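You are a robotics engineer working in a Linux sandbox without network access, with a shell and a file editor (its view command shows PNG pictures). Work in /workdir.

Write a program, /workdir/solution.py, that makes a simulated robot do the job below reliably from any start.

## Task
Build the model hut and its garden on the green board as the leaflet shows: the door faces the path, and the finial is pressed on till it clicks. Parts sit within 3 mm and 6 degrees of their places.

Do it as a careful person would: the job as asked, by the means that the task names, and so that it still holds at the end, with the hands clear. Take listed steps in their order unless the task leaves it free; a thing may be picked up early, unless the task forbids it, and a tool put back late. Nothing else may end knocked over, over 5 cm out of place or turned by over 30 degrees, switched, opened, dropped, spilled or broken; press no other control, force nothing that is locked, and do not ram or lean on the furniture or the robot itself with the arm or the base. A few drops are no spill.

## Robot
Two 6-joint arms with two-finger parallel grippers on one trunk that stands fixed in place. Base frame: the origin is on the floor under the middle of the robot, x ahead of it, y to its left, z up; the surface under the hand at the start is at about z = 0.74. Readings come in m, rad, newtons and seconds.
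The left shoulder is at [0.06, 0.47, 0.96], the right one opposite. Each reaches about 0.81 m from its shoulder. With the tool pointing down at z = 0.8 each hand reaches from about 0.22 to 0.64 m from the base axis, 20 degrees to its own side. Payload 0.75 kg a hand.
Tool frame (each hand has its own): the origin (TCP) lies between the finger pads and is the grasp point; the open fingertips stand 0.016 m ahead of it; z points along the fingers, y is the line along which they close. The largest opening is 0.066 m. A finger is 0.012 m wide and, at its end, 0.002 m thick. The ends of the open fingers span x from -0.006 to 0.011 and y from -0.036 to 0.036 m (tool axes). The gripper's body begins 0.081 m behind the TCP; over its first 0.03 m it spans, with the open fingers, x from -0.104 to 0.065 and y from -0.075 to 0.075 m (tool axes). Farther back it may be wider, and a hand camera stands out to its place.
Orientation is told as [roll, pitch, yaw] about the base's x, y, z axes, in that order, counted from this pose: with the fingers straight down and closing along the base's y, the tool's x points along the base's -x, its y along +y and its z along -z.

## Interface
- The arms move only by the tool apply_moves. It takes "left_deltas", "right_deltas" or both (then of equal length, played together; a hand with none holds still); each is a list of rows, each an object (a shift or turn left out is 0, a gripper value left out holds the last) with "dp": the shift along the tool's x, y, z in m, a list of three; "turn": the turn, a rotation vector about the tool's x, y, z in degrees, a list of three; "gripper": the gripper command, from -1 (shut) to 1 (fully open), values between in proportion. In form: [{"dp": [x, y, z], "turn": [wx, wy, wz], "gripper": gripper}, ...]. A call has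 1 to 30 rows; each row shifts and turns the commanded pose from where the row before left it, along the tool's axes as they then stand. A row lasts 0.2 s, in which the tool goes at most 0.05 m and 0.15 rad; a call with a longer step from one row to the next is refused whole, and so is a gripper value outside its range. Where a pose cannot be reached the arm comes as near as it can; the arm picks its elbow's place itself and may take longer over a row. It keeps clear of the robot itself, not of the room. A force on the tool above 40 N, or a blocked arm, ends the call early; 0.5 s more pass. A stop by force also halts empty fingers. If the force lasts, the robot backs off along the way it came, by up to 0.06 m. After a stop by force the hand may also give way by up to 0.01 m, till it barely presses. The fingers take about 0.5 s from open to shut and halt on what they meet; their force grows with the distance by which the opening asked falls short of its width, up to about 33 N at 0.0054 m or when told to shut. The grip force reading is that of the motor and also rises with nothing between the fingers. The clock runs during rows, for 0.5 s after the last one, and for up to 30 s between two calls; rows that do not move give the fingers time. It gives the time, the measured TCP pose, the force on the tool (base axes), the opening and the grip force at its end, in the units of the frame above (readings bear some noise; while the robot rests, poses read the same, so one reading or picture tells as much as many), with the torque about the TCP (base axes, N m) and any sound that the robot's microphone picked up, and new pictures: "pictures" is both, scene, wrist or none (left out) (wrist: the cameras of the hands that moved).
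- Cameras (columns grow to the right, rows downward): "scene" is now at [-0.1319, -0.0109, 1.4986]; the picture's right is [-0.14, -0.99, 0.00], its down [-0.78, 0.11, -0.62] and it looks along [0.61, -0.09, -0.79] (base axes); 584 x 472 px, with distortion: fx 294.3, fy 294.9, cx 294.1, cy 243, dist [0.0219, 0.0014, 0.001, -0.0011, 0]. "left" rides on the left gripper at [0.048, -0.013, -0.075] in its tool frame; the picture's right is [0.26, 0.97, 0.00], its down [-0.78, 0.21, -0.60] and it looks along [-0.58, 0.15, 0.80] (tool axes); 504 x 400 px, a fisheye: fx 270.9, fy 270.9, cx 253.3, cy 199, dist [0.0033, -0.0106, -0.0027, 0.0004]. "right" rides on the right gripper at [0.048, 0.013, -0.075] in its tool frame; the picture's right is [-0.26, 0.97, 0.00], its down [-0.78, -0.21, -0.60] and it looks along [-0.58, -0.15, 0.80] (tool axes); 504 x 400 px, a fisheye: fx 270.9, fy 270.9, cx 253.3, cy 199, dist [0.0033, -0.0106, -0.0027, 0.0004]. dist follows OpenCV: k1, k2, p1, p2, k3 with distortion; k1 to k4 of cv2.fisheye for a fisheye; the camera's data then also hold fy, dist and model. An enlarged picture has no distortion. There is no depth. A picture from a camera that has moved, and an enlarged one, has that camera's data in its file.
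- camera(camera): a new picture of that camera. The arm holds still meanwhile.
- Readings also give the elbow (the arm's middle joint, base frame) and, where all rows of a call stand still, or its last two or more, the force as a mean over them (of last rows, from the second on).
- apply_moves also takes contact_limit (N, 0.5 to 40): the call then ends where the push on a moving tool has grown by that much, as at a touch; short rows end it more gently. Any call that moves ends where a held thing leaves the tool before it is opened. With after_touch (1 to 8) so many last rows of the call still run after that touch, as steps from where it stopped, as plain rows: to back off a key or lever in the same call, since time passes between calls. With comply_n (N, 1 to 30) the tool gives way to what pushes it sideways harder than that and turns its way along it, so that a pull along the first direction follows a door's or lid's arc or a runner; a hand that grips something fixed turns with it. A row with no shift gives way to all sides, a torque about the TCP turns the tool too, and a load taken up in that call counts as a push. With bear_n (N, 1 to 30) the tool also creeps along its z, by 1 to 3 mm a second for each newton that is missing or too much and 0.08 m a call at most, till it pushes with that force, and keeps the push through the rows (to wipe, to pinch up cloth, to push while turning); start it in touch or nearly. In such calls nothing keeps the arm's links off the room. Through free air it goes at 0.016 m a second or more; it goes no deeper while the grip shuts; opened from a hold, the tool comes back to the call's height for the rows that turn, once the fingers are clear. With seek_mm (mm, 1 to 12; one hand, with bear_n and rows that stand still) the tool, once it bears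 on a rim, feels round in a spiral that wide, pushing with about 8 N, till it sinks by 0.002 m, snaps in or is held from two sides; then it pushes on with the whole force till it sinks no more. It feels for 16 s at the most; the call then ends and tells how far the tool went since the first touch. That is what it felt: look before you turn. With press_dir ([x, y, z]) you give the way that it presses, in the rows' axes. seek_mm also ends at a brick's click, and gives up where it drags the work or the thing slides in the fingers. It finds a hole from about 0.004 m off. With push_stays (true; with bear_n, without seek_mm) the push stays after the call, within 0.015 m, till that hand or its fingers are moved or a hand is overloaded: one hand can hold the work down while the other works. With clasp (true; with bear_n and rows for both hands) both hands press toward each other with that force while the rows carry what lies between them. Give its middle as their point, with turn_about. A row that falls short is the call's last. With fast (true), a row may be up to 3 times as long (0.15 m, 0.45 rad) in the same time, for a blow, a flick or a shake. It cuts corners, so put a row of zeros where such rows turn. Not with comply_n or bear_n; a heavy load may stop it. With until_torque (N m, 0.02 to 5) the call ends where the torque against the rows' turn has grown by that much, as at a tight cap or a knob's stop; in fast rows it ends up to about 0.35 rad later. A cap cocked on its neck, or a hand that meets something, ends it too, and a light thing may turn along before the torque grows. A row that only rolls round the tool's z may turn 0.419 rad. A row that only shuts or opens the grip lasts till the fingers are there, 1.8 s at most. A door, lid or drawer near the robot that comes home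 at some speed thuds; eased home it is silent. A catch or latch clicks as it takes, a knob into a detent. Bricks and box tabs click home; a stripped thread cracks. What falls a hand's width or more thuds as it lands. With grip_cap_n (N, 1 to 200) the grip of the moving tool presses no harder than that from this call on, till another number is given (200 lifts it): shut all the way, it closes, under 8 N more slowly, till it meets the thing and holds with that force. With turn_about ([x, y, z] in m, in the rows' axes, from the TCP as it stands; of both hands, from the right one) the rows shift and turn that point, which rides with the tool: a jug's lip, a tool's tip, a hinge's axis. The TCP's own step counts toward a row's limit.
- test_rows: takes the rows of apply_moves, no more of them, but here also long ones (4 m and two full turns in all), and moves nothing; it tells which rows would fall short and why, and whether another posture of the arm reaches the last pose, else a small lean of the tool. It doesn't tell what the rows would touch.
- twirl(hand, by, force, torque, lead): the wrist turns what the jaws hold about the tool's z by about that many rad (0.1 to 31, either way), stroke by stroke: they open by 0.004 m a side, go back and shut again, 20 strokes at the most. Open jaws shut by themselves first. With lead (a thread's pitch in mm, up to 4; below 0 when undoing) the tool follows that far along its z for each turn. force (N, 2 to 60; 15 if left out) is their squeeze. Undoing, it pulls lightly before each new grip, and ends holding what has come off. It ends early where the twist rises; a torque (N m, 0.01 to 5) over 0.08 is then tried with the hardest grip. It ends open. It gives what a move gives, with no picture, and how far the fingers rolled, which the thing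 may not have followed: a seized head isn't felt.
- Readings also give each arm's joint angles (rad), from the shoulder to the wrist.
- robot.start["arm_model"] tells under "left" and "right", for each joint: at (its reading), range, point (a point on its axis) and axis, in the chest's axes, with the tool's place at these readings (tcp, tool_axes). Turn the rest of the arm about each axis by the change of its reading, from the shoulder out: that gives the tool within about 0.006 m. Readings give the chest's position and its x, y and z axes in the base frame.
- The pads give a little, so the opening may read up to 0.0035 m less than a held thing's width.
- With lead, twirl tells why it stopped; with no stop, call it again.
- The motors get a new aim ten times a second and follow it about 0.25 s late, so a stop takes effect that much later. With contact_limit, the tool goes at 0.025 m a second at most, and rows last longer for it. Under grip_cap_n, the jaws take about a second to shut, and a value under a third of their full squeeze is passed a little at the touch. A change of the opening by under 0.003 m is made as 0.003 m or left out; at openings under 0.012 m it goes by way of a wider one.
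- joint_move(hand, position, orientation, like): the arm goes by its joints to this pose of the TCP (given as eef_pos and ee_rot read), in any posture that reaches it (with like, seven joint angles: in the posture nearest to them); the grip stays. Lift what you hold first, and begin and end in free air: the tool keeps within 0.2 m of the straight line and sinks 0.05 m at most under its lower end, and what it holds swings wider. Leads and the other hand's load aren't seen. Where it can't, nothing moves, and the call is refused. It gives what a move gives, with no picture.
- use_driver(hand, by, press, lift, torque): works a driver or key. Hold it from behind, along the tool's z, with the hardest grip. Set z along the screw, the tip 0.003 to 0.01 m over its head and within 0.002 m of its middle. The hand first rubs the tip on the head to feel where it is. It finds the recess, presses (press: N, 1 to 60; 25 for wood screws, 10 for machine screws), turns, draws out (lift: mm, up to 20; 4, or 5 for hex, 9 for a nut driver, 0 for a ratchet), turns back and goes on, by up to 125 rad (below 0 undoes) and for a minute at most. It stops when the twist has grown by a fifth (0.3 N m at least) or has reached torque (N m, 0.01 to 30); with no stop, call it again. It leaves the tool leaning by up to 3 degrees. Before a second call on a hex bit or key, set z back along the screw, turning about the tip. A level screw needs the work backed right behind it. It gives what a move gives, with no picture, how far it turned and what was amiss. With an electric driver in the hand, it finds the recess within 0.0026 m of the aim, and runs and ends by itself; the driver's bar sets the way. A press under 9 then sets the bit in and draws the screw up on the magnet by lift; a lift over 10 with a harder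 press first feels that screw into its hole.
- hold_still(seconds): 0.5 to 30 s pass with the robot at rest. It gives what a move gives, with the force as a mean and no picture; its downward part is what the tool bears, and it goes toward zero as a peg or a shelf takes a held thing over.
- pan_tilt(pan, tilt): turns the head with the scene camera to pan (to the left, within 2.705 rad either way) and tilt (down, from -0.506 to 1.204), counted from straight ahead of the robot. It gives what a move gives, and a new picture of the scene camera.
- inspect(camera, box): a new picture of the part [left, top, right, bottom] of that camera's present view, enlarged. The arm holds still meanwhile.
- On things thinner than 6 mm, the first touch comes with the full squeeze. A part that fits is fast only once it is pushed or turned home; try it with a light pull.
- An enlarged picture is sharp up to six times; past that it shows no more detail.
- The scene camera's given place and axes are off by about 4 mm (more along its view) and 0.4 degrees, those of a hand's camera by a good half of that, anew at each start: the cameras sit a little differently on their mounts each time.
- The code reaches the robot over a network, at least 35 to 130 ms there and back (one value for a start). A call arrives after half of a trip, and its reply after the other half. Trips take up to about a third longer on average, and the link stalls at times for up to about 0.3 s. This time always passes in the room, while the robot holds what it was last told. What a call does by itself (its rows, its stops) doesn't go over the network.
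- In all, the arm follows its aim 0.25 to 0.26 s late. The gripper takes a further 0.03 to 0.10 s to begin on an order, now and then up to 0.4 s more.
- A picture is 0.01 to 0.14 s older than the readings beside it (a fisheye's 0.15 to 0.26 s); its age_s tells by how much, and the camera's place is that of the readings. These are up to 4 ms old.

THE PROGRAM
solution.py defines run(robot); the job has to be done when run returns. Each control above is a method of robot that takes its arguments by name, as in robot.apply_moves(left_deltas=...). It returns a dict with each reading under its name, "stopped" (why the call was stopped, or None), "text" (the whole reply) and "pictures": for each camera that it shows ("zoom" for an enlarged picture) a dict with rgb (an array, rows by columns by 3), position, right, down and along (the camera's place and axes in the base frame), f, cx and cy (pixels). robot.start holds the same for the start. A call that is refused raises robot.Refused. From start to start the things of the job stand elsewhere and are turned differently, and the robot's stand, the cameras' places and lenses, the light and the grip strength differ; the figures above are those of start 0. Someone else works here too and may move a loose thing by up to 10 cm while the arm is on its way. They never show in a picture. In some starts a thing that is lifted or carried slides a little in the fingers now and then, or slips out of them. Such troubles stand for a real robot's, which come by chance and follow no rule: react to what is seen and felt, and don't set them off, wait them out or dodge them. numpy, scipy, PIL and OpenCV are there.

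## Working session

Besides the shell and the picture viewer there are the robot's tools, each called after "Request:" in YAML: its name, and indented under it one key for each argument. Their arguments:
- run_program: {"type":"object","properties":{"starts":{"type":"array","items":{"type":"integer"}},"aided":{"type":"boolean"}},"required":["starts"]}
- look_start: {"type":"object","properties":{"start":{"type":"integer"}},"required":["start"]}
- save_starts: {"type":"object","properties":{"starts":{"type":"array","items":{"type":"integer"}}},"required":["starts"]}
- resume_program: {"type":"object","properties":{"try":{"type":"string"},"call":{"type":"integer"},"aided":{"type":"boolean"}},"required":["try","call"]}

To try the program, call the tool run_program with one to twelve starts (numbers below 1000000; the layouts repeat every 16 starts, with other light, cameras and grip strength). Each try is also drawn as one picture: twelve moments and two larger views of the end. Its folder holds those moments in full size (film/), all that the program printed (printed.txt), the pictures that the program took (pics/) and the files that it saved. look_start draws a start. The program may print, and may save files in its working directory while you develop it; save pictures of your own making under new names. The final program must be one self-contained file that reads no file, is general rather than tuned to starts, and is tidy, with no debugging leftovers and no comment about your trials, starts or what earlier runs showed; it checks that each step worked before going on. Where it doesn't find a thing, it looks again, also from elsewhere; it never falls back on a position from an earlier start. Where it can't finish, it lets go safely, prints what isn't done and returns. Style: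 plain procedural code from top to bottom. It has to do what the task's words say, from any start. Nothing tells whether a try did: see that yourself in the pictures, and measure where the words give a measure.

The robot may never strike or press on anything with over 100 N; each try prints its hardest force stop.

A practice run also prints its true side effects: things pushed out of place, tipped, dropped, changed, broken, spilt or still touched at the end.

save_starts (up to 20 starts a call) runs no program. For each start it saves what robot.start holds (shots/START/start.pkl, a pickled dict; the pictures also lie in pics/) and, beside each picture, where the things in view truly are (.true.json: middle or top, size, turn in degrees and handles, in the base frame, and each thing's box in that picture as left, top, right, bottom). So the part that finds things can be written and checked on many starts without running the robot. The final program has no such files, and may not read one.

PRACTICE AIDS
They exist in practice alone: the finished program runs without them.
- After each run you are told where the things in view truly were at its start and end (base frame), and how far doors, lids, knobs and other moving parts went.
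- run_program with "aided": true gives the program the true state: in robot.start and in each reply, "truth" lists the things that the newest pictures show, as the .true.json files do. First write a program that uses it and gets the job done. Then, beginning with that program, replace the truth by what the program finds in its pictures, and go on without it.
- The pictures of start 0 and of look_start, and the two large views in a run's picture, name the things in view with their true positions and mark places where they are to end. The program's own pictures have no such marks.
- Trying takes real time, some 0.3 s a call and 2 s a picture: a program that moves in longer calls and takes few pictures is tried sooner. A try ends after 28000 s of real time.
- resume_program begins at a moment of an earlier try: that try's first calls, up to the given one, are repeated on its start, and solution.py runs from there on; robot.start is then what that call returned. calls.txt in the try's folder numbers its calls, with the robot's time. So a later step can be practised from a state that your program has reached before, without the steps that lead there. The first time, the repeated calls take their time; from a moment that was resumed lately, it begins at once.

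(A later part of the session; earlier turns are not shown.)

Request:
run_program:
  starts: [64,65,66,67,68,69,70,73,75,76,77,95]

```text
start 64: the program ran to its end; ended at 1874 s after 1317 calls; force stops 0; side effects: none; picture: runs/026_start64/film.png
truly, at the start (base frame, m): green garden board middle [0.44, -0.047, 0.75], turned -86.0 degrees; grooved corner post middle [0.52, 0.345, 0.784], turned -90.0 degrees; grooved corner post middle [0.52, 0.285, 0.784], turned -90.0 degrees; grooved corner post middle [0.52, 0.225, 0.784], turned -90.0 degrees; grooved corner post middle [0.52, 0.165, 0.784], turned -90.0 degrees; plain wall panel middle [0.455, 0.2, 0.779], turned -90.0 degrees; window wall panel middle [0.39, 0.31, 0.779], turned -90.0 degrees; window wall panel middle [0.455, 0.31, 0.779], turned -90.0 degrees; door wall panel middle [0.39, 0.2, 0.779], turned -90.0 degrees; large roof tier middle [0.476, -0.301, 0.765], turned -83.0 degrees; medium roof tier middle [0.312, -0.317, 0.761], turned -83.0 degrees; small roof tier middle [0.296, -0.456, 0.763], turned -83.0 degrees; tree trunk middle [0.538, -0.434, 0.791], turned -83.0 degrees; wide tree crown middle [0.406, -0.452, 0.756], turned -83.0 degrees; small tree crown middle [0.482, -0.441, 0.758], turned -83.0 degrees; rain barrel middle [0.27, 0.31, 0.765], turned -90.0 degrees
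truly, at the end (base frame, m): green garden board middle [0.44, -0.048, 0.75], turned -86.0 degrees; grooved corner post middle [0.427, 0.025, 0.79], turned -86.0 degrees; grooved corner post middle [0.432, -0.051, 0.79], turned -86.0 degrees; grooved corner post middle [0.508, -0.047, 0.79], turned -176.0 degrees; window wall panel middle [0.47, -0.049, 0.795], turned 4.0 degrees; door wall panel middle [0.43, -0.014, 0.795], turned -87.0 degrees; large roof tier middle [0.467, -0.01, 0.843], turned -158.0 degrees; medium roof tier middle [0.466, -0.011, 0.867], turned -146.0 degrees; small roof tier middle [0.466, -0.011, 0.889], turned -146.0 degrees; tree trunk middle [0.497, -0.134, 0.797], turned -87.0 degrees; wide tree crown middle [0.498, -0.134, 0.817], turned -71.0 degrees; small tree crown middle [0.497, -0.135, 0.843], turned -57.0 degrees; rain barrel middle [0.422, -0.115, 0.771], turned 90.0 degrees; picket fence middle [0.354, 0.039, 0.771], turned 93.0 degrees; picket fence middle [0.361, -0.077, 0.771], turned -86.0 degrees; picket fence middle [0.366, -0.144, 0.771], turned -87.0 degrees
The hut and its garden are built.

start 65: the program ran to its end; ended at 2089 s after 1424 calls; force stops 0; side effects: none; picture: runs/026_start65/film.png
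truly, at the start (base frame, m): green garden board middle [0.452, 0.008, 0.75], turned -8.0 degrees; grooved corner post middle [0.52, 0.395, 0.784], turned -90.0 degrees; grooved corner post middle [0.52, 0.335, 0.784], turned -90.0 degrees; grooved corner post middle [0.52, 0.275, 0.784], turned -90.0 degrees; grooved corner post middle [0.52, 0.215, 0.784], turned -90.0 degrees; plain wall panel middle [0.455, 0.25, 0.779], turned -90.0 degrees; window wall panel middle [0.39, 0.36, 0.779], turned -90.0 degrees; window wall panel middle [0.455, 0.36, 0.779], turned -90.0 degrees; door wall panel middle [0.39, 0.25, 0.779], turned -90.0 degrees; large roof tier middle [0.485, -0.231, 0.765], turned -93.0 degrees; medium roof tier middle [0.32, -0.217, 0.761], turned -93.0 degrees; small roof tier middle [0.28, -0.352, 0.763], turned -93.0 degrees; tree trunk middle [0.523, -0.373, 0.791], turned -93.0 degrees; wide tree crown middle [0.39, -0.367, 0.756], turned -93.0 degrees; small tree crown middle [0.466, -0.37, 0.758], turned -93.0 degrees; rain barrel middle [0.27, 0.36, 0.765], turned -90.0 degrees
truly, at the end (base frame, m): green garden board middle [0.452, 0.008, 0.75], turned -8.0 degrees; grooved corner post middle [0.379, 0.01, 0.79], turned -98.0 degrees; grooved corner post middle [0.39, 0.086, 0.79], turned -98.0 degrees; grooved corner post middle [0.454, -0.001, 0.79], turned -8.0 degrees; window wall panel middle [0.384, 0.047, 0.795], turned -98.0 degrees; door wall panel middle [0.416, 0.005, 0.795], turned -8.0 degrees; large roof tier middle [0.422, 0.044, 0.843], turned 171.0 degrees; medium roof tier middle [0.422, 0.043, 0.867], turned -174.0 degrees; small roof tier middle [0.423, 0.043, 0.889], turned 160.0 degrees; tree trunk middle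 [0.549, 0.047, 0.797], turned -7.0 degrees; wide tree crown middle [0.549, 0.047, 0.817], turned -53.0 degrees; small tree crown middle [0.548, 0.047, 0.843], turned 8.0 degrees; rain barrel middle [0.514, -0.023, 0.771], turned -143.0 degrees; picket fence middle [0.35, -0.058, 0.771], turned -8.0 degrees; picket fence middle [0.465, -0.074, 0.771], turned 172.0 degrees; picket fence middle [0.532, -0.084, 0.771], turned -8.0 degrees
The hut and its garden are built.

start 66: the program ran to its end; ended at 1528 s after 1079 calls; force stops 0; side effects: none; picture: runs/026_start66/film.png
truly, at the start (base frame, m): green garden board middle [0.43, 0.054, 0.75], turned -85.0 degrees; grooved corner post middle [0.52, 0.445, 0.784], turned -90.0 degrees; grooved corner post middle [0.52, 0.385, 0.784], turned -90.0 degrees; grooved corner post middle [0.52, 0.325, 0.784], turned -90.0 degrees; grooved corner post middle [0.52, 0.265, 0.784], turned -90.0 degrees; plain wall panel middle [0.455, 0.3, 0.779], turned -90.0 degrees; window wall panel middle [0.39, 0.41, 0.779], turned -90.0 degrees; window wall panel middle [0.455, 0.41, 0.779], turned -90.0 degrees; door wall panel middle [0.39, 0.3, 0.779], turned -90.0 degrees; large roof tier middle [0.508, -0.203, 0.765], turned -94.0 degrees; medium roof tier middle [0.343, -0.188, 0.761], turned -94.0 degrees; small roof tier middle [0.302, -0.322, 0.763], turned -94.0 degrees; tree trunk middle [0.544, -0.346, 0.791], turned -94.0 degrees; wide tree crown middle [0.411, -0.339, 0.756], turned -94.0 degrees; small tree crown middle [0.487, -0.342, 0.758], turned -94.0 degrees; rain barrel middle [0.27, 0.41, 0.765], turned -90.0 degrees
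truly, at the end (base frame, m): green garden board middle [0.43, 0.054, 0.75], turned -85.0 degrees; grooved corner post middle [0.416, 0.127, 0.79], turned -176.0 degrees; grooved corner post middle [0.422, 0.05, 0.79], turned -85.0 degrees; grooved corner post middle [0.498, 0.056, 0.79], turned 95.0 degrees; window wall panel middle [0.46, 0.054, 0.795], turned 4.0 degrees; door wall panel middle [0.419, 0.088, 0.795], turned -85.0 degrees; large roof tier middle [0.456, 0.092, 0.843], turned -130.0 degrees; medium roof tier middle [0.456, 0.091, 0.867], turned 169.0 degrees; small roof tier middle [0.456, 0.092, 0.889], turned -175.0 degrees; tree trunk middle [0.489, -0.031, 0.797], turned -116.0 degrees; wide tree crown middle [0.489, -0.03, 0.817], turned -175.0 degrees; small tree crown middle [0.489, -0.031, 0.843], turned 154.0 degrees; rain barrel middle [0.413, -0.013, 0.771], turned 80.0 degrees; picket fence middle [0.343, 0.139, 0.771], turned 95.0 degrees; picket fence middle [0.352, 0.022, 0.771], turned 95.0 degrees; picket fence middle [0.357, -0.044, 0.771], turned -85.0 degrees
The hut and its garden are built.

start 67: the program ran to its end; ended at 1606 s after 1133 calls; force stops 0; side effects: none; picture: runs/026_start67/film.png
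truly, at the start (base frame, m): green garden board middle [0.376, -0.059, 0.75], turned -87.0 degrees; grooved corner post middle [0.52, 0.345, 0.784], turned -90.0 degrees; grooved corner post middle [0.52, 0.285, 0.784], turned -90.0 degrees; grooved corner post middle [0.52, 0.225, 0.784], turned -90.0 degrees; grooved corner post middle [0.52, 0.165, 0.784], turned -90.0 degrees; plain wall panel middle [0.455, 0.2, 0.779], turned -90.0 degrees; window wall panel middle [0.39, 0.31, 0.779], turned -90.0 degrees; window wall panel middle [0.455, 0.31, 0.779], turned -90.0 degrees; door wall panel middle [0.39, 0.2, 0.779], turned -90.0 degrees; large roof tier middle [0.485, -0.3, 0.765], turned -90.0 degrees; medium roof tier middle [0.32, -0.295, 0.761], turned -90.0 degrees; small roof tier middle [0.287, -0.431, 0.763], turned -90.0 degrees; tree trunk middle [0.53, -0.44, 0.791], turned -90.0 degrees; wide tree crown middle [0.397, -0.441, 0.756], turned -90.0 degrees; small tree crown middle [0.473, -0.44, 0.758], turned -90.0 degrees; rain barrel middle [0.27, 0.31, 0.765], turned -90.0 degrees
truly, at the end (base frame, m): green garden board middle [0.376, -0.059, 0.75], turned -87.0 degrees; grooved corner post middle [0.365, 0.014, 0.79], turned -88.0 degrees; grooved corner post middle [0.368, -0.062, 0.79], turned 3.0 degrees; grooved corner post middle [0.444, -0.059, 0.79], turned -87.0 degrees; window wall panel middle [0.406, -0.061, 0.795], turned 2.0 degrees; door wall panel middle [0.366, -0.025, 0.795], turned -87.0 degrees; large roof tier middle [0.404, -0.023, 0.843], turned -117.0 degrees; medium roof tier middle [0.404, -0.023, 0.867], turned -149.0 degrees; small roof tier middle [0.404, -0.023, 0.889], turned 136.0 degrees; tree trunk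 middle [0.432, -0.146, 0.797], turned -102.0 degrees; wide tree crown middle [0.432, -0.146, 0.817], turned -89.0 degrees; small tree crown middle [0.432, -0.146, 0.843], turned -104.0 degrees; rain barrel middle [0.357, -0.126, 0.771], turned -73.0 degrees; picket fence middle [0.292, 0.03, 0.771], turned 93.0 degrees; picket fence middle [0.297, -0.087, 0.771], turned 93.0 degrees; picket fence middle [0.301, -0.154, 0.771], turned -87.0 degrees
The hut and its garden are built.

start 68: the program ran to its end; ended at 1509 s after 1110 calls; force stops 0; side effects: none; picture: runs/026_start68/film.png
truly, at the start (base frame, m): green garden board middle [0.426, 0.034, 0.75], turned -85.0 degrees; grooved corner post middle [0.52, 0.445, 0.784], turned -90.0 degrees; grooved corner post middle [0.52, 0.385, 0.784], turned -90.0 degrees; grooved corner post middle [0.52, 0.325, 0.784], turned -90.0 degrees; grooved corner post middle [0.52, 0.265, 0.784], turned -90.0 degrees; plain wall panel middle [0.455, 0.3, 0.779], turned -90.0 degrees; window wall panel middle [0.39, 0.41, 0.779], turned -90.0 degrees; window wall panel middle [0.455, 0.41, 0.779], turned -90.0 degrees; door wall panel middle [0.39, 0.3, 0.779], turned -90.0 degrees; large roof tier middle [0.498, -0.203, 0.765], turned -91.0 degrees; medium roof tier middle [0.333, -0.196, 0.761], turned -91.0 degrees; small roof tier middle [0.299, -0.332, 0.763], turned -91.0 degrees; tree trunk middle [0.542, -0.343, 0.791], turned -91.0 degrees; wide tree crown middle [0.409, -0.343, 0.756], turned -91.0 degrees; small tree crown middle [0.485, -0.343, 0.758], turned -91.0 degrees; rain barrel middle [0.27, 0.41, 0.765], turned -90.0 degrees
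truly, at the end (base frame, m): green garden board middle [0.426, 0.034, 0.75], turned -85.0 degrees; grooved corner post middle [0.411, 0.106, 0.79], turned -175.0 degrees; grooved corner post middle [0.418, 0.03, 0.79], turned -85.0 degrees; grooved corner post middle [0.494, 0.036, 0.79], turned 5.0 degrees; window wall panel middle [0.456, 0.033, 0.795], turned 4.0 degrees; door wall panel middle [0.415, 0.067, 0.795], turned -86.0 degrees; large roof tier middle [0.454, 0.072, 0.843], turned -175.0 degrees; medium roof tier middle [0.454, 0.072, 0.867], turned 155.0 degrees; small roof tier middle [0.453, 0.072, 0.889], turned -175.0 degrees; tree trunk middle [0.485, -0.052, 0.797], turned -101.0 degrees; wide tree crown middle [0.485, -0.051, 0.817], turned -161.0 degrees; small tree crown middle [0.485, -0.051, 0.843], turned 153.0 degrees; rain barrel middle [0.41, -0.034, 0.771], turned 50.0 degrees; picket fence middle [0.338, 0.12, 0.771], turned -85.0 degrees; picket fence middle [0.348, 0.002, 0.771], turned 95.0 degrees; picket fence middle [0.354, -0.064, 0.771], turned -85.0 degrees
The hut and its garden are built.

start 69: the program ran to its end; ended at 1526 s after 1093 calls; force stops 0; side effects: none; picture: runs/026_start69/film.png
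truly, at the start (base frame, m): green garden board middle [0.44, 0.065, 0.75], turned -180.0 degrees; grooved corner post middle [0.52, 0.445, 0.784], turned -90.0 degrees; grooved corner post middle [0.52, 0.385, 0.784], turned -90.0 degrees; grooved corner post middle [0.52, 0.325, 0.784], turned -90.0 degrees; grooved corner post middle [0.52, 0.265, 0.784], turned -90.0 degrees; plain wall panel middle [0.455, 0.3, 0.779], turned -90.0 degrees; window wall panel middle [0.39, 0.41, 0.779], turned -90.0 degrees; window wall panel middle [0.455, 0.41, 0.779], turned -90.0 degrees; door wall panel middle [0.39, 0.3, 0.779], turned -90.0 degrees; large roof tier middle [0.51, -0.216, 0.765], turned -98.0 degrees; medium roof tier middle [0.347, -0.188, 0.761], turned -98.0 degrees; small roof tier middle [0.295, -0.317, 0.763], turned -98.0 degrees; tree trunk middle [0.534, -0.361, 0.791], turned -98.0 degrees; wide tree crown middle [0.402, -0.343, 0.756], turned -98.0 degrees; small tree crown middle [0.478, -0.353, 0.758], turned -98.0 degrees; rain barrel middle [0.27, 0.41, 0.765], turned -90.0 degrees
truly, at the end (base frame, m): green garden board middle [0.44, 0.065, 0.75], turned -180.0 degrees; grooved corner post middle [0.513, 0.073, 0.79], turned -90.0 degrees; grooved corner post middle [0.437, 0.073, 0.79], turned -90.0 degrees; grooved corner post middle [0.437, -0.003, 0.79], turned 0.0 degrees; plain wall panel middle [0.475, -0.003, 0.795], turned 1.0 degrees; window wall panel middle [0.437, 0.035, 0.795], turned -90.0 degrees; door wall panel middle [0.475, 0.073, 0.795], turned -179.0 degrees; large roof tier middle [0.474, 0.035, 0.843], turned 167.0 degrees; medium roof tier middle [0.474, 0.036, 0.867], turned 169.0 degrees; small roof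 tier middle [0.474, 0.036, 0.889], turned -159.0 degrees; tree trunk middle [0.35, 0.013, 0.797], turned -87.0 degrees; wide tree crown middle [0.35, 0.013, 0.817], turned 120.0 degrees; small tree crown middle [0.351, 0.013, 0.843], turned 120.0 degrees; rain barrel middle [0.374, 0.087, 0.771], turned 15.0 degrees; picket fence middle [0.532, 0.145, 0.771], turned 0.0 degrees; picket fence middle [0.415, 0.145, 0.771], turned 0.0 degrees
The hut and its garden are built.

start 70: the program ran to its end; ended at 1597 s after 1172 calls; force stops 0; side effects: none; picture: runs/026_start70/film.png
truly, at the start (base frame, m): green garden board middle [0.447, 0.038, 0.75], turned -175.0 degrees; grooved corner post middle [0.62, 0.395, 0.784], turned -90.0 degrees; grooved corner post middle [0.62, 0.335, 0.784], turned -90.0 degrees; grooved corner post middle [0.62, 0.275, 0.784], turned -90.0 degrees; grooved corner post middle [0.62, 0.215, 0.784], turned -90.0 degrees; plain wall panel middle [0.555, 0.25, 0.779], turned -90.0 degrees; window wall panel middle [0.49, 0.36, 0.779], turned -90.0 degrees; window wall panel middle [0.555, 0.36, 0.779], turned -90.0 degrees; door wall panel middle [0.49, 0.25, 0.779], turned -90.0 degrees; large roof tier middle [0.597, -0.267, 0.765], turned -96.0 degrees; medium roof tier middle [0.433, -0.246, 0.761], turned -96.0 degrees; small roof tier middle [0.387, -0.378, 0.763], turned -96.0 degrees; wide tree crown middle [0.495, -0.399, 0.756], turned -96.0 degrees; small tree crown middle [0.571, -0.406, 0.758], turned -96.0 degrees; rain barrel middle [0.37, 0.36, 0.765], turned -90.0 degrees; picket fence middle [0.425, 0.388, 0.765], turned -90.0 degrees
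truly, at the end (base frame, m): green garden board middle [0.447, 0.038, 0.75], turned -175.0 degrees; grooved corner post middle [0.526, -0.024, 0.79], turned 94.0 degrees; grooved corner post middle [0.443, 0.046, 0.79], turned -85.0 degrees; grooved corner post middle [0.449, -0.03, 0.79], turned -175.0 degrees; plain wall panel middle [0.488, -0.027, 0.795], turned -174.0 degrees; window wall panel middle [0.446, 0.008, 0.795], turned -86.0 degrees; large roof tier middle [0.484, 0.011, 0.843], turned -161.0 degrees; medium roof tier middle [0.484, 0.012, 0.867], turned -172.0 degrees; small roof tier middle [0.484, 0.011, 0.889], turned -175.0 degrees; tree trunk middle [0.362, -0.021, 0.797], turned -85.0 degrees; wide tree crown middle [0.362, -0.021, 0.817], turned -55.0 degrees; small tree crown middle [0.361, -0.021, 0.843], turned -71.0 degrees; rain barrel middle [0.38, 0.055, 0.771], turned -5.0 degrees; picket fence middle [0.532, 0.125, 0.771], turned 5.0 degrees; picket fence middle [0.415, 0.115, 0.771], turned 5.0 degrees; picket fence middle [0.349, 0.11, 0.771], turned -175.0 degrees
The hut and its garden are built.

start 73: the program ran to its end; ended at 2049 s after 1378 calls; force stops 0; side effects: none; picture: runs/026_start73/film.png
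truly, at the start (base frame, m): green garden board middle [0.423, -0.109, 0.75], turned -15.0 degrees; grooved corner post middle [0.52, 0.295, 0.784], turned -90.0 degrees; grooved corner post middle [0.52, 0.235, 0.784], turned -90.0 degrees; grooved corner post middle [0.52, 0.175, 0.784], turned -90.0 degrees; grooved corner post middle [0.52, 0.115, 0.784], turned -90.0 degrees; plain wall panel middle [0.455, 0.15, 0.779], turned -90.0 degrees; window wall panel middle [0.39, 0.26, 0.779], turned -90.0 degrees; window wall panel middle [0.455, 0.26, 0.779], turned -90.0 degrees; door wall panel middle [0.39, 0.15, 0.779], turned -90.0 degrees; large roof tier middle [0.479, -0.353, 0.765], turned -80.0 degrees; medium roof tier middle [0.316, -0.377, 0.761], turned -80.0 degrees; small roof tier middle [0.307, -0.516, 0.763], turned -80.0 degrees; tree trunk middle [0.548, -0.482, 0.791], turned -80.0 degrees; wide tree crown middle [0.417, -0.507, 0.756], turned -80.0 degrees; small tree crown middle [0.492, -0.492, 0.758], turned -80.0 degrees; rain barrel middle [0.27, 0.26, 0.765], turned -90.0 degrees
truly, at the end (base frame, m): green garden board middle [0.423, -0.109, 0.75], turned -15.0 degrees; grooved corner post middle [0.351, -0.098, 0.79], turned -15.0 degrees; grooved corner post middle [0.37, -0.024, 0.79], turned -15.0 degrees; grooved corner post middle [0.424, -0.117, 0.79], turned -104.0 degrees; window wall panel middle [0.36, -0.062, 0.795], turned -105.0 degrees; door wall panel middle [0.387, -0.108, 0.795], turned -14.0 degrees; large roof tier middle [0.397, -0.071, 0.843], turned -90.0 degrees; medium roof tier middle [0.397, -0.071, 0.867], turned -30.0 degrees; small roof tier middle [0.397, -0.072, 0.889], turned 134.0 degrees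; wide tree crown middle [0.524, -0.082, 0.817], turned -90.0 degrees; small tree crown middle [0.523, -0.082, 0.843], turned 15.0 degrees; rain barrel middle [0.481, -0.147, 0.771], turned -164.0 degrees; picket fence middle [0.314, -0.163, 0.776], turned -14.0 degrees; picket fence middle [0.426, -0.192, 0.771], turned 165.0 degrees; picket fence middle [0.492, -0.21, 0.771], turned -15.0 degrees; roof finial middle [0.397, -0.072, 0.909], turned -133.0 degrees
The hut and its garden are built.

start 75: the program ran to its end; ended at 1542 s after 1090 calls; force stops 0; side effects: none; picture: runs/026_start75/film.png
truly, at the start (base frame, m): green garden board middle [0.412, 0.04, 0.75], turned 161.0 degrees; grooved corner post middle [0.52, 0.445, 0.784], turned -90.0 degrees; grooved corner post middle [0.52, 0.385, 0.784], turned -90.0 degrees; grooved corner post middle [0.52, 0.325, 0.784], turned -90.0 degrees; grooved corner post middle [0.52, 0.265, 0.784], turned -90.0 degrees; plain wall panel middle [0.455, 0.3, 0.779], turned -90.0 degrees; window wall panel middle [0.39, 0.41, 0.779], turned -90.0 degrees; window wall panel middle [0.455, 0.41, 0.779], turned -90.0 degrees; door wall panel middle [0.39, 0.3, 0.779], turned -90.0 degrees; large roof tier middle [0.49, -0.212, 0.765], turned -86.0 degrees; medium roof tier middle [0.325, -0.22, 0.761], turned -86.0 degrees; small roof tier middle [0.303, -0.358, 0.763], turned -86.0 degrees; tree trunk middle [0.546, -0.349, 0.791], turned -86.0 degrees; wide tree crown middle [0.413, -0.36, 0.756], turned -86.0 degrees; small tree crown middle [0.489, -0.353, 0.758], turned -86.0 degrees; rain barrel middle [0.27, 0.41, 0.765], turned -90.0 degrees
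truly, at the end (base frame, m): green garden board middle [0.412, 0.04, 0.75], turned 161.0 degrees; grooved corner post middle [0.484, 0.024, 0.79], turned -18.0 degrees; grooved corner post middle [0.46, -0.048, 0.79], turned -19.0 degrees; grooved corner post middle [0.412, 0.049, 0.79], turned 72.0 degrees; grooved corner post middle [0.387, -0.024, 0.79], turned -18.0 degrees; plain wall panel middle [0.424, -0.036, 0.795], turned -18.0 degrees; window wall panel middle [0.399, 0.012, 0.795], turned -109.0 degrees; door wall panel middle [0.448, 0.036, 0.795], turned 161.0 degrees; large roof tier middle [0.435, 0.0, 0.843], turned -154.0 degrees; medium roof tier middle [0.435, 0.0, 0.867], turned 131.0 degrees; small roof tier middle [0.435, 0.001, 0.889], turned -154.0 degrees; tree trunk middle [0.31, 0.019, 0.797], turned 162.0 degrees; wide tree crown middle [0.31, 0.02, 0.817], turned -4.0 degrees; small tree crown middle [0.311, 0.019, 0.843], turned -94.0 degrees; rain barrel middle [0.357, 0.081, 0.771], turned -49.0 degrees; picket fence middle [0.525, 0.086, 0.771], turned -18.0 degrees
The hut and its garden are built.

start 76: the program ran to its end; ended at 1722 s after 1214 calls; force stops 0; side effects: none; picture: runs/026_start76/film.png
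truly, at the start (base frame, m): green garden board middle [0.511, 0.103, 0.75], turned -83.0 degrees; grooved corner post middle [0.57, 0.495, 0.784], turned -90.0 degrees; grooved corner post middle [0.57, 0.435, 0.784], turned -90.0 degrees; grooved corner post middle [0.57, 0.375, 0.784], turned -90.0 degrees; grooved corner post middle [0.57, 0.315, 0.784], turned -90.0 degrees; plain wall panel middle [0.505, 0.35, 0.779], turned -90.0 degrees; window wall panel middle [0.44, 0.46, 0.779], turned -90.0 degrees; window wall panel middle [0.505, 0.46, 0.779], turned -90.0 degrees; door wall panel middle [0.44, 0.35, 0.779], turned -90.0 degrees; large roof tier middle [0.528, -0.147, 0.765], turned -89.0 degrees; medium roof tier middle [0.363, -0.145, 0.761], turned -89.0 degrees; small roof tier middle [0.332, -0.282, 0.763], turned -89.0 degrees; tree trunk middle [0.576, -0.286, 0.791], turned -89.0 degrees; wide tree crown middle [0.443, -0.289, 0.756], turned -89.0 degrees; small tree crown middle [0.519, -0.287, 0.758], turned -89.0 degrees; rain barrel middle [0.32, 0.46, 0.765], turned -90.0 degrees
truly, at the end (base frame, m): green garden board middle [0.511, 0.103, 0.75], turned -83.0 degrees; grooved corner post middle [0.493, 0.174, 0.79], turned 97.0 degrees; grooved corner post middle [0.504, 0.099, 0.79], turned -82.0 degrees; grooved corner post middle [0.579, 0.109, 0.79], turned 7.0 degrees; window wall panel middle [0.541, 0.105, 0.795], turned 7.0 degrees; door wall panel middle [0.499, 0.136, 0.795], turned -83.0 degrees; large roof tier middle [0.537, 0.141, 0.843], turned 106.0 degrees; medium roof tier middle [0.537, 0.141, 0.867], turned -128.0 degrees; small roof tier middle [0.536, 0.141, 0.889], turned 94.0 degrees; tree trunk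 middle [0.574, 0.021, 0.797], turned -140.0 degrees; wide tree crown middle [0.574, 0.021, 0.817], turned -127.0 degrees; small tree crown middle [0.574, 0.02, 0.843], turned -128.0 degrees; rain barrel middle [0.497, 0.035, 0.771], turned 55.0 degrees; picket fence middle [0.42, 0.184, 0.771], turned -82.0 degrees; picket fence middle [0.435, 0.069, 0.771], turned 97.0 degrees; picket fence middle [0.444, 0.001, 0.771], turned -83.0 degrees
The hut and its garden are built.

start 77: the program ran to its end; ended at 1875 s after 1324 calls; force stops 0; side effects: none; picture: runs/026_start77/film.png
truly, at the start (base frame, m): green garden board middle [0.397, -0.088, 0.75], turned -91.0 degrees; grooved corner post middle [0.52, 0.295, 0.784], turned -90.0 degrees; grooved corner post middle [0.52, 0.235, 0.784], turned -90.0 degrees; grooved corner post middle [0.52, 0.175, 0.784], turned -90.0 degrees; grooved corner post middle [0.52, 0.115, 0.784], turned -90.0 degrees; plain wall panel middle [0.455, 0.15, 0.779], turned -90.0 degrees; window wall panel middle [0.39, 0.26, 0.779], turned -90.0 degrees; window wall panel middle [0.455, 0.26, 0.779], turned -90.0 degrees; door wall panel middle [0.39, 0.15, 0.779], turned -90.0 degrees; large roof tier middle [0.489, -0.349, 0.765], turned -94.0 degrees; medium roof tier middle [0.325, -0.333, 0.761], turned -94.0 degrees; small roof tier middle [0.283, -0.467, 0.763], turned -94.0 degrees; tree trunk middle [0.525, -0.492, 0.791], turned -94.0 degrees; wide tree crown middle [0.393, -0.484, 0.756], turned -94.0 degrees; small tree crown middle [0.468, -0.488, 0.758], turned -94.0 degrees; rain barrel middle [0.27, 0.26, 0.765], turned -90.0 degrees
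truly, at the end (base frame, m): green garden board middle [0.397, -0.088, 0.75], turned -91.0 degrees; grooved corner post middle [0.391, -0.015, 0.79], turned 88.0 degrees; grooved corner post middle [0.389, -0.091, 0.79], turned -92.0 degrees; grooved corner post middle [0.465, -0.093, 0.79], turned -1.0 degrees; window wall panel middle [0.426, -0.092, 0.795], turned -2.0 degrees; door wall panel middle [0.39, -0.053, 0.795], turned -92.0 degrees; large roof tier middle [0.428, -0.054, 0.843], turned -122.0 degrees; medium roof tier middle [0.428, -0.054, 0.867], turned 119.0 degrees; small roof tier middle [0.428, -0.054, 0.889], turned 134.0 degrees; tree trunk middle [0.447, -0.179, 0.797], turned -92.0 degrees; wide tree crown middle [0.447, -0.179, 0.817], turned -90.0 degrees; small tree crown middle [0.447, -0.179, 0.843], turned -91.0 degrees; rain barrel middle [0.374, -0.154, 0.771], turned 119.0 degrees; picket fence middle [0.319, 0.005, 0.771], turned 89.0 degrees; picket fence middle [0.317, -0.112, 0.771], turned 89.0 degrees; picket fence middle [0.315, -0.179, 0.771], turned -91.0 degrees
The hut and its garden are built.

start 95: the program ran to its end; ended at 2638 s after 2072 calls; force stops 0; side effects: none; picture: runs/026_start95/film.png
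truly, at the start (base frame, m): green garden board middle [0.521, 0.098, 0.75], turned 11.0 degrees; grooved corner post middle [0.62, 0.495, 0.784], turned -90.0 degrees; grooved corner post middle [0.62, 0.435, 0.784], turned -90.0 degrees; grooved corner post middle [0.62, 0.375, 0.784], turned -90.0 degrees; grooved corner post middle [0.62, 0.315, 0.784], turned -90.0 degrees; plain wall panel middle [0.555, 0.35, 0.779], turned -90.0 degrees; window wall panel middle [0.49, 0.46, 0.779], turned -90.0 degrees; window wall panel middle [0.555, 0.46, 0.779], turned -90.0 degrees; door wall panel middle [0.49, 0.35, 0.779], turned -90.0 degrees; large roof tier middle [0.595, -0.156, 0.765], turned -93.0 degrees; medium roof tier middle [0.431, -0.141, 0.761], turned -93.0 degrees; small roof tier middle [0.39, -0.275, 0.763], turned -93.0 degrees; tree trunk middle [0.632, -0.298, 0.791], turned -93.0 degrees; wide tree crown middle [0.499, -0.292, 0.756], turned -93.0 degrees; small tree crown middle [0.575, -0.295, 0.758], turned -93.0 degrees; rain barrel middle [0.37, 0.46, 0.765], turned -90.0 degrees
truly, at the end (base frame, m): green garden board middle [0.452, 0.102, 0.75], turned -13.0 degrees; grooved corner post middle [0.379, 0.112, 0.79], turned 77.0 degrees; grooved corner post middle [0.396, 0.185, 0.79], turned 77.0 degrees; grooved corner post middle [0.453, 0.094, 0.79], turned 77.0 degrees; grooved corner post middle [0.471, 0.167, 0.79], turned 77.0 degrees; plain wall panel middle [0.433, 0.176, 0.795], turned -14.0 degrees; window wall panel middle [0.388, 0.149, 0.795], turned -103.0 degrees; window wall panel middle [0.462, 0.131, 0.795], turned 77.0 degrees; door wall panel middle [0.417, 0.103, 0.795], turned -14.0 degrees; large roof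 tier middle [0.409, 0.058, 0.822], turned 130.0 degrees; medium roof tier middle [0.402, 0.037, 0.814], turned 158.0 degrees; small roof tier middle [0.396, 0.017, 0.807], turned 158.0 degrees; wide tree crown middle [0.552, 0.133, 0.817], turned 56.0 degrees; small tree crown middle [0.551, 0.132, 0.843], turned -104.0 degrees; rain barrel middle [0.371, 0.457, 0.765], turned 109.0 degrees; picket fence middle [0.343, 0.043, 0.772], turned 167.0 degrees
Not done: small roof, finial, fence, barrel
```

```bash
cd /workdir; wc -l src/*.py; python3 dev/s.py 026 | head -150
```

```text
   209 src/a_geom.py
   119 src/b_kit.py
   216 src/c_arm.py
   400 src/d_see.py
   130 src/e_find.py
   200 src/f_move.py
   174 src/g_plan.py
   350 src/h_handle.py
    80 src/i_recover.py
   146 src/j_board.py
    87 src/z_run.py
  2111 total
64 po po po pov po do wiv wi wi pl la0 la me sm fiP tr wi sm fe fev fe fe bav ba | t1874  OK
    115 c623 R large roof/-18: GRASPFAIL w43.7 <121 seek True large roof[457.6 -319.5 743.6][0.1 0.2 -86.6]> {!FAIL}
65 po po po po do wi wi pl la me0 me sm fiP trv tr wiv wi smv sm fe fev fe2 fev fe bav ba | t2088  OK
    108 c567 R medium roof/-24: F111 GRASPFAIL w43.8 <115 seek True medium roof[393.4 -245.8 744.0][0.0 -0.0 0.3]> {!FAIL}
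66 po po po po do wi wi pl la me sm fiP tr wi sm fe fe fe ba | t1527  OK
67 po po po po do wi wi pl la me sm fiP tr wi sm fe fe fe bav ba | t1605  OK
68 po po po po do wi wi pl la me sm fiP tr wi sm fe fe fe ba | t1509 la[2.2 0.5 0.1] me[2.0 0.3 0.1] sm[1.9 -0.0 0.2] fi[1.7 -0.4 0.3] OK
69 po po po po do wi wi pl la me0 me sm fiP tr wi sm fe fe fe ba | t1525  OK
    114 c558 R medium roof/-30: F117 GRASPFAIL w43.9 <121 seek True medium roof[419.1 -222.3 744.0][0.0 0.0 -0.0]> {!FAIL}
70 po pov po po po do wi wi plv pl la me sm fiP tr wi sm fe fe fe ba | t1596  OK
73 po po pov po po do2 wiv wi wi pl la me sm fiP tr wi sm fev fe2 fev fe fe bav ba | t2048  OK
    60 c277 R door wall/-42: SLID66 s67 s4 True [0.2 0.3 0.4]
75 po po po po do wi wi pl la me sm fiP tr wi sm fe fe fe ba | t1541  OK
76 po po po po do wi wi pl lav la me smv sm fiP tr wi sm fe2 fe2 fe ba | t1722 la[1.7 0.5 0.0] OK
77 po po po pov po do wiv wi2 wi pl la me sm0 sm fiP tr wi sm fe fev fe2 fe bav ba | t1874  OK
    77 c404 R window wall/-12: SLID84 s65 s3 True [0.1 0.2 0.5]
    126 c710 R small roof/-12: {stopped in row 4 (right hand): the held thing left the tool; the comma} False [437.4 17.1 2.0] <132 seek True small roof[291.7 -464.7 744.0][0.0 0.0 -93.8]> {!FAIL}
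    goal left[459.8 105.2 739.8][-0.0 0.0 -12.2]
    slide  [457.0 107.5 740.0][0.0 0.0 -13.2][-1.0 3.0 -0.2]
    goal left[456.8 129.4 740.0][0.0 0.0 0.3]
    slide  [453.7 126.7 740.0][0.0 0.0 -0.3][6.5 -5.1 0.8]
    goal left[451.3 105.1 740.0][0.0 0.0 -14.1]
    slide  [454.4 108.0 740.0][0.0 0.0 -13.3][-2.4 4.3 0.2]
95 bo0 bo0 bo0 po po po po do wi wi pl la me sm fiP trv tr wi0 wiv wi smv sm fe fev fe fe bavv | t2626  Not done: small roof, finial, fence, barrel
    160 c912 R wide crown/-0: F163 GRASPFAIL w65.6 <168 seek True wide crown[514.2 -187.6 744.0][-0.0 0.0 0.0]> {!FAIL}
    234 c1326 L barrel/-6: via F243 False [0.6 10.9 0.3] F246 F249 F252 F258 F261 F264 F267 F270 F273 F276 F279 F282 F285 F288 F291 <293 seek False finial[426.4 144.7 893.9][-0.1 0.0 -12.5]> F294 F299 F302 F305 F308 F311 <312 seek True fence[310.7 55.0 760.0][-0.0 0.0 63.7]> F315 F318 F321 F327 F330 F333 F336 F339 F342 F345 F348 F351 F354 F357 F360 F363 F366 F369 F372 F375 F378 <379 seek False small roof[426.9 144.8 869.
```

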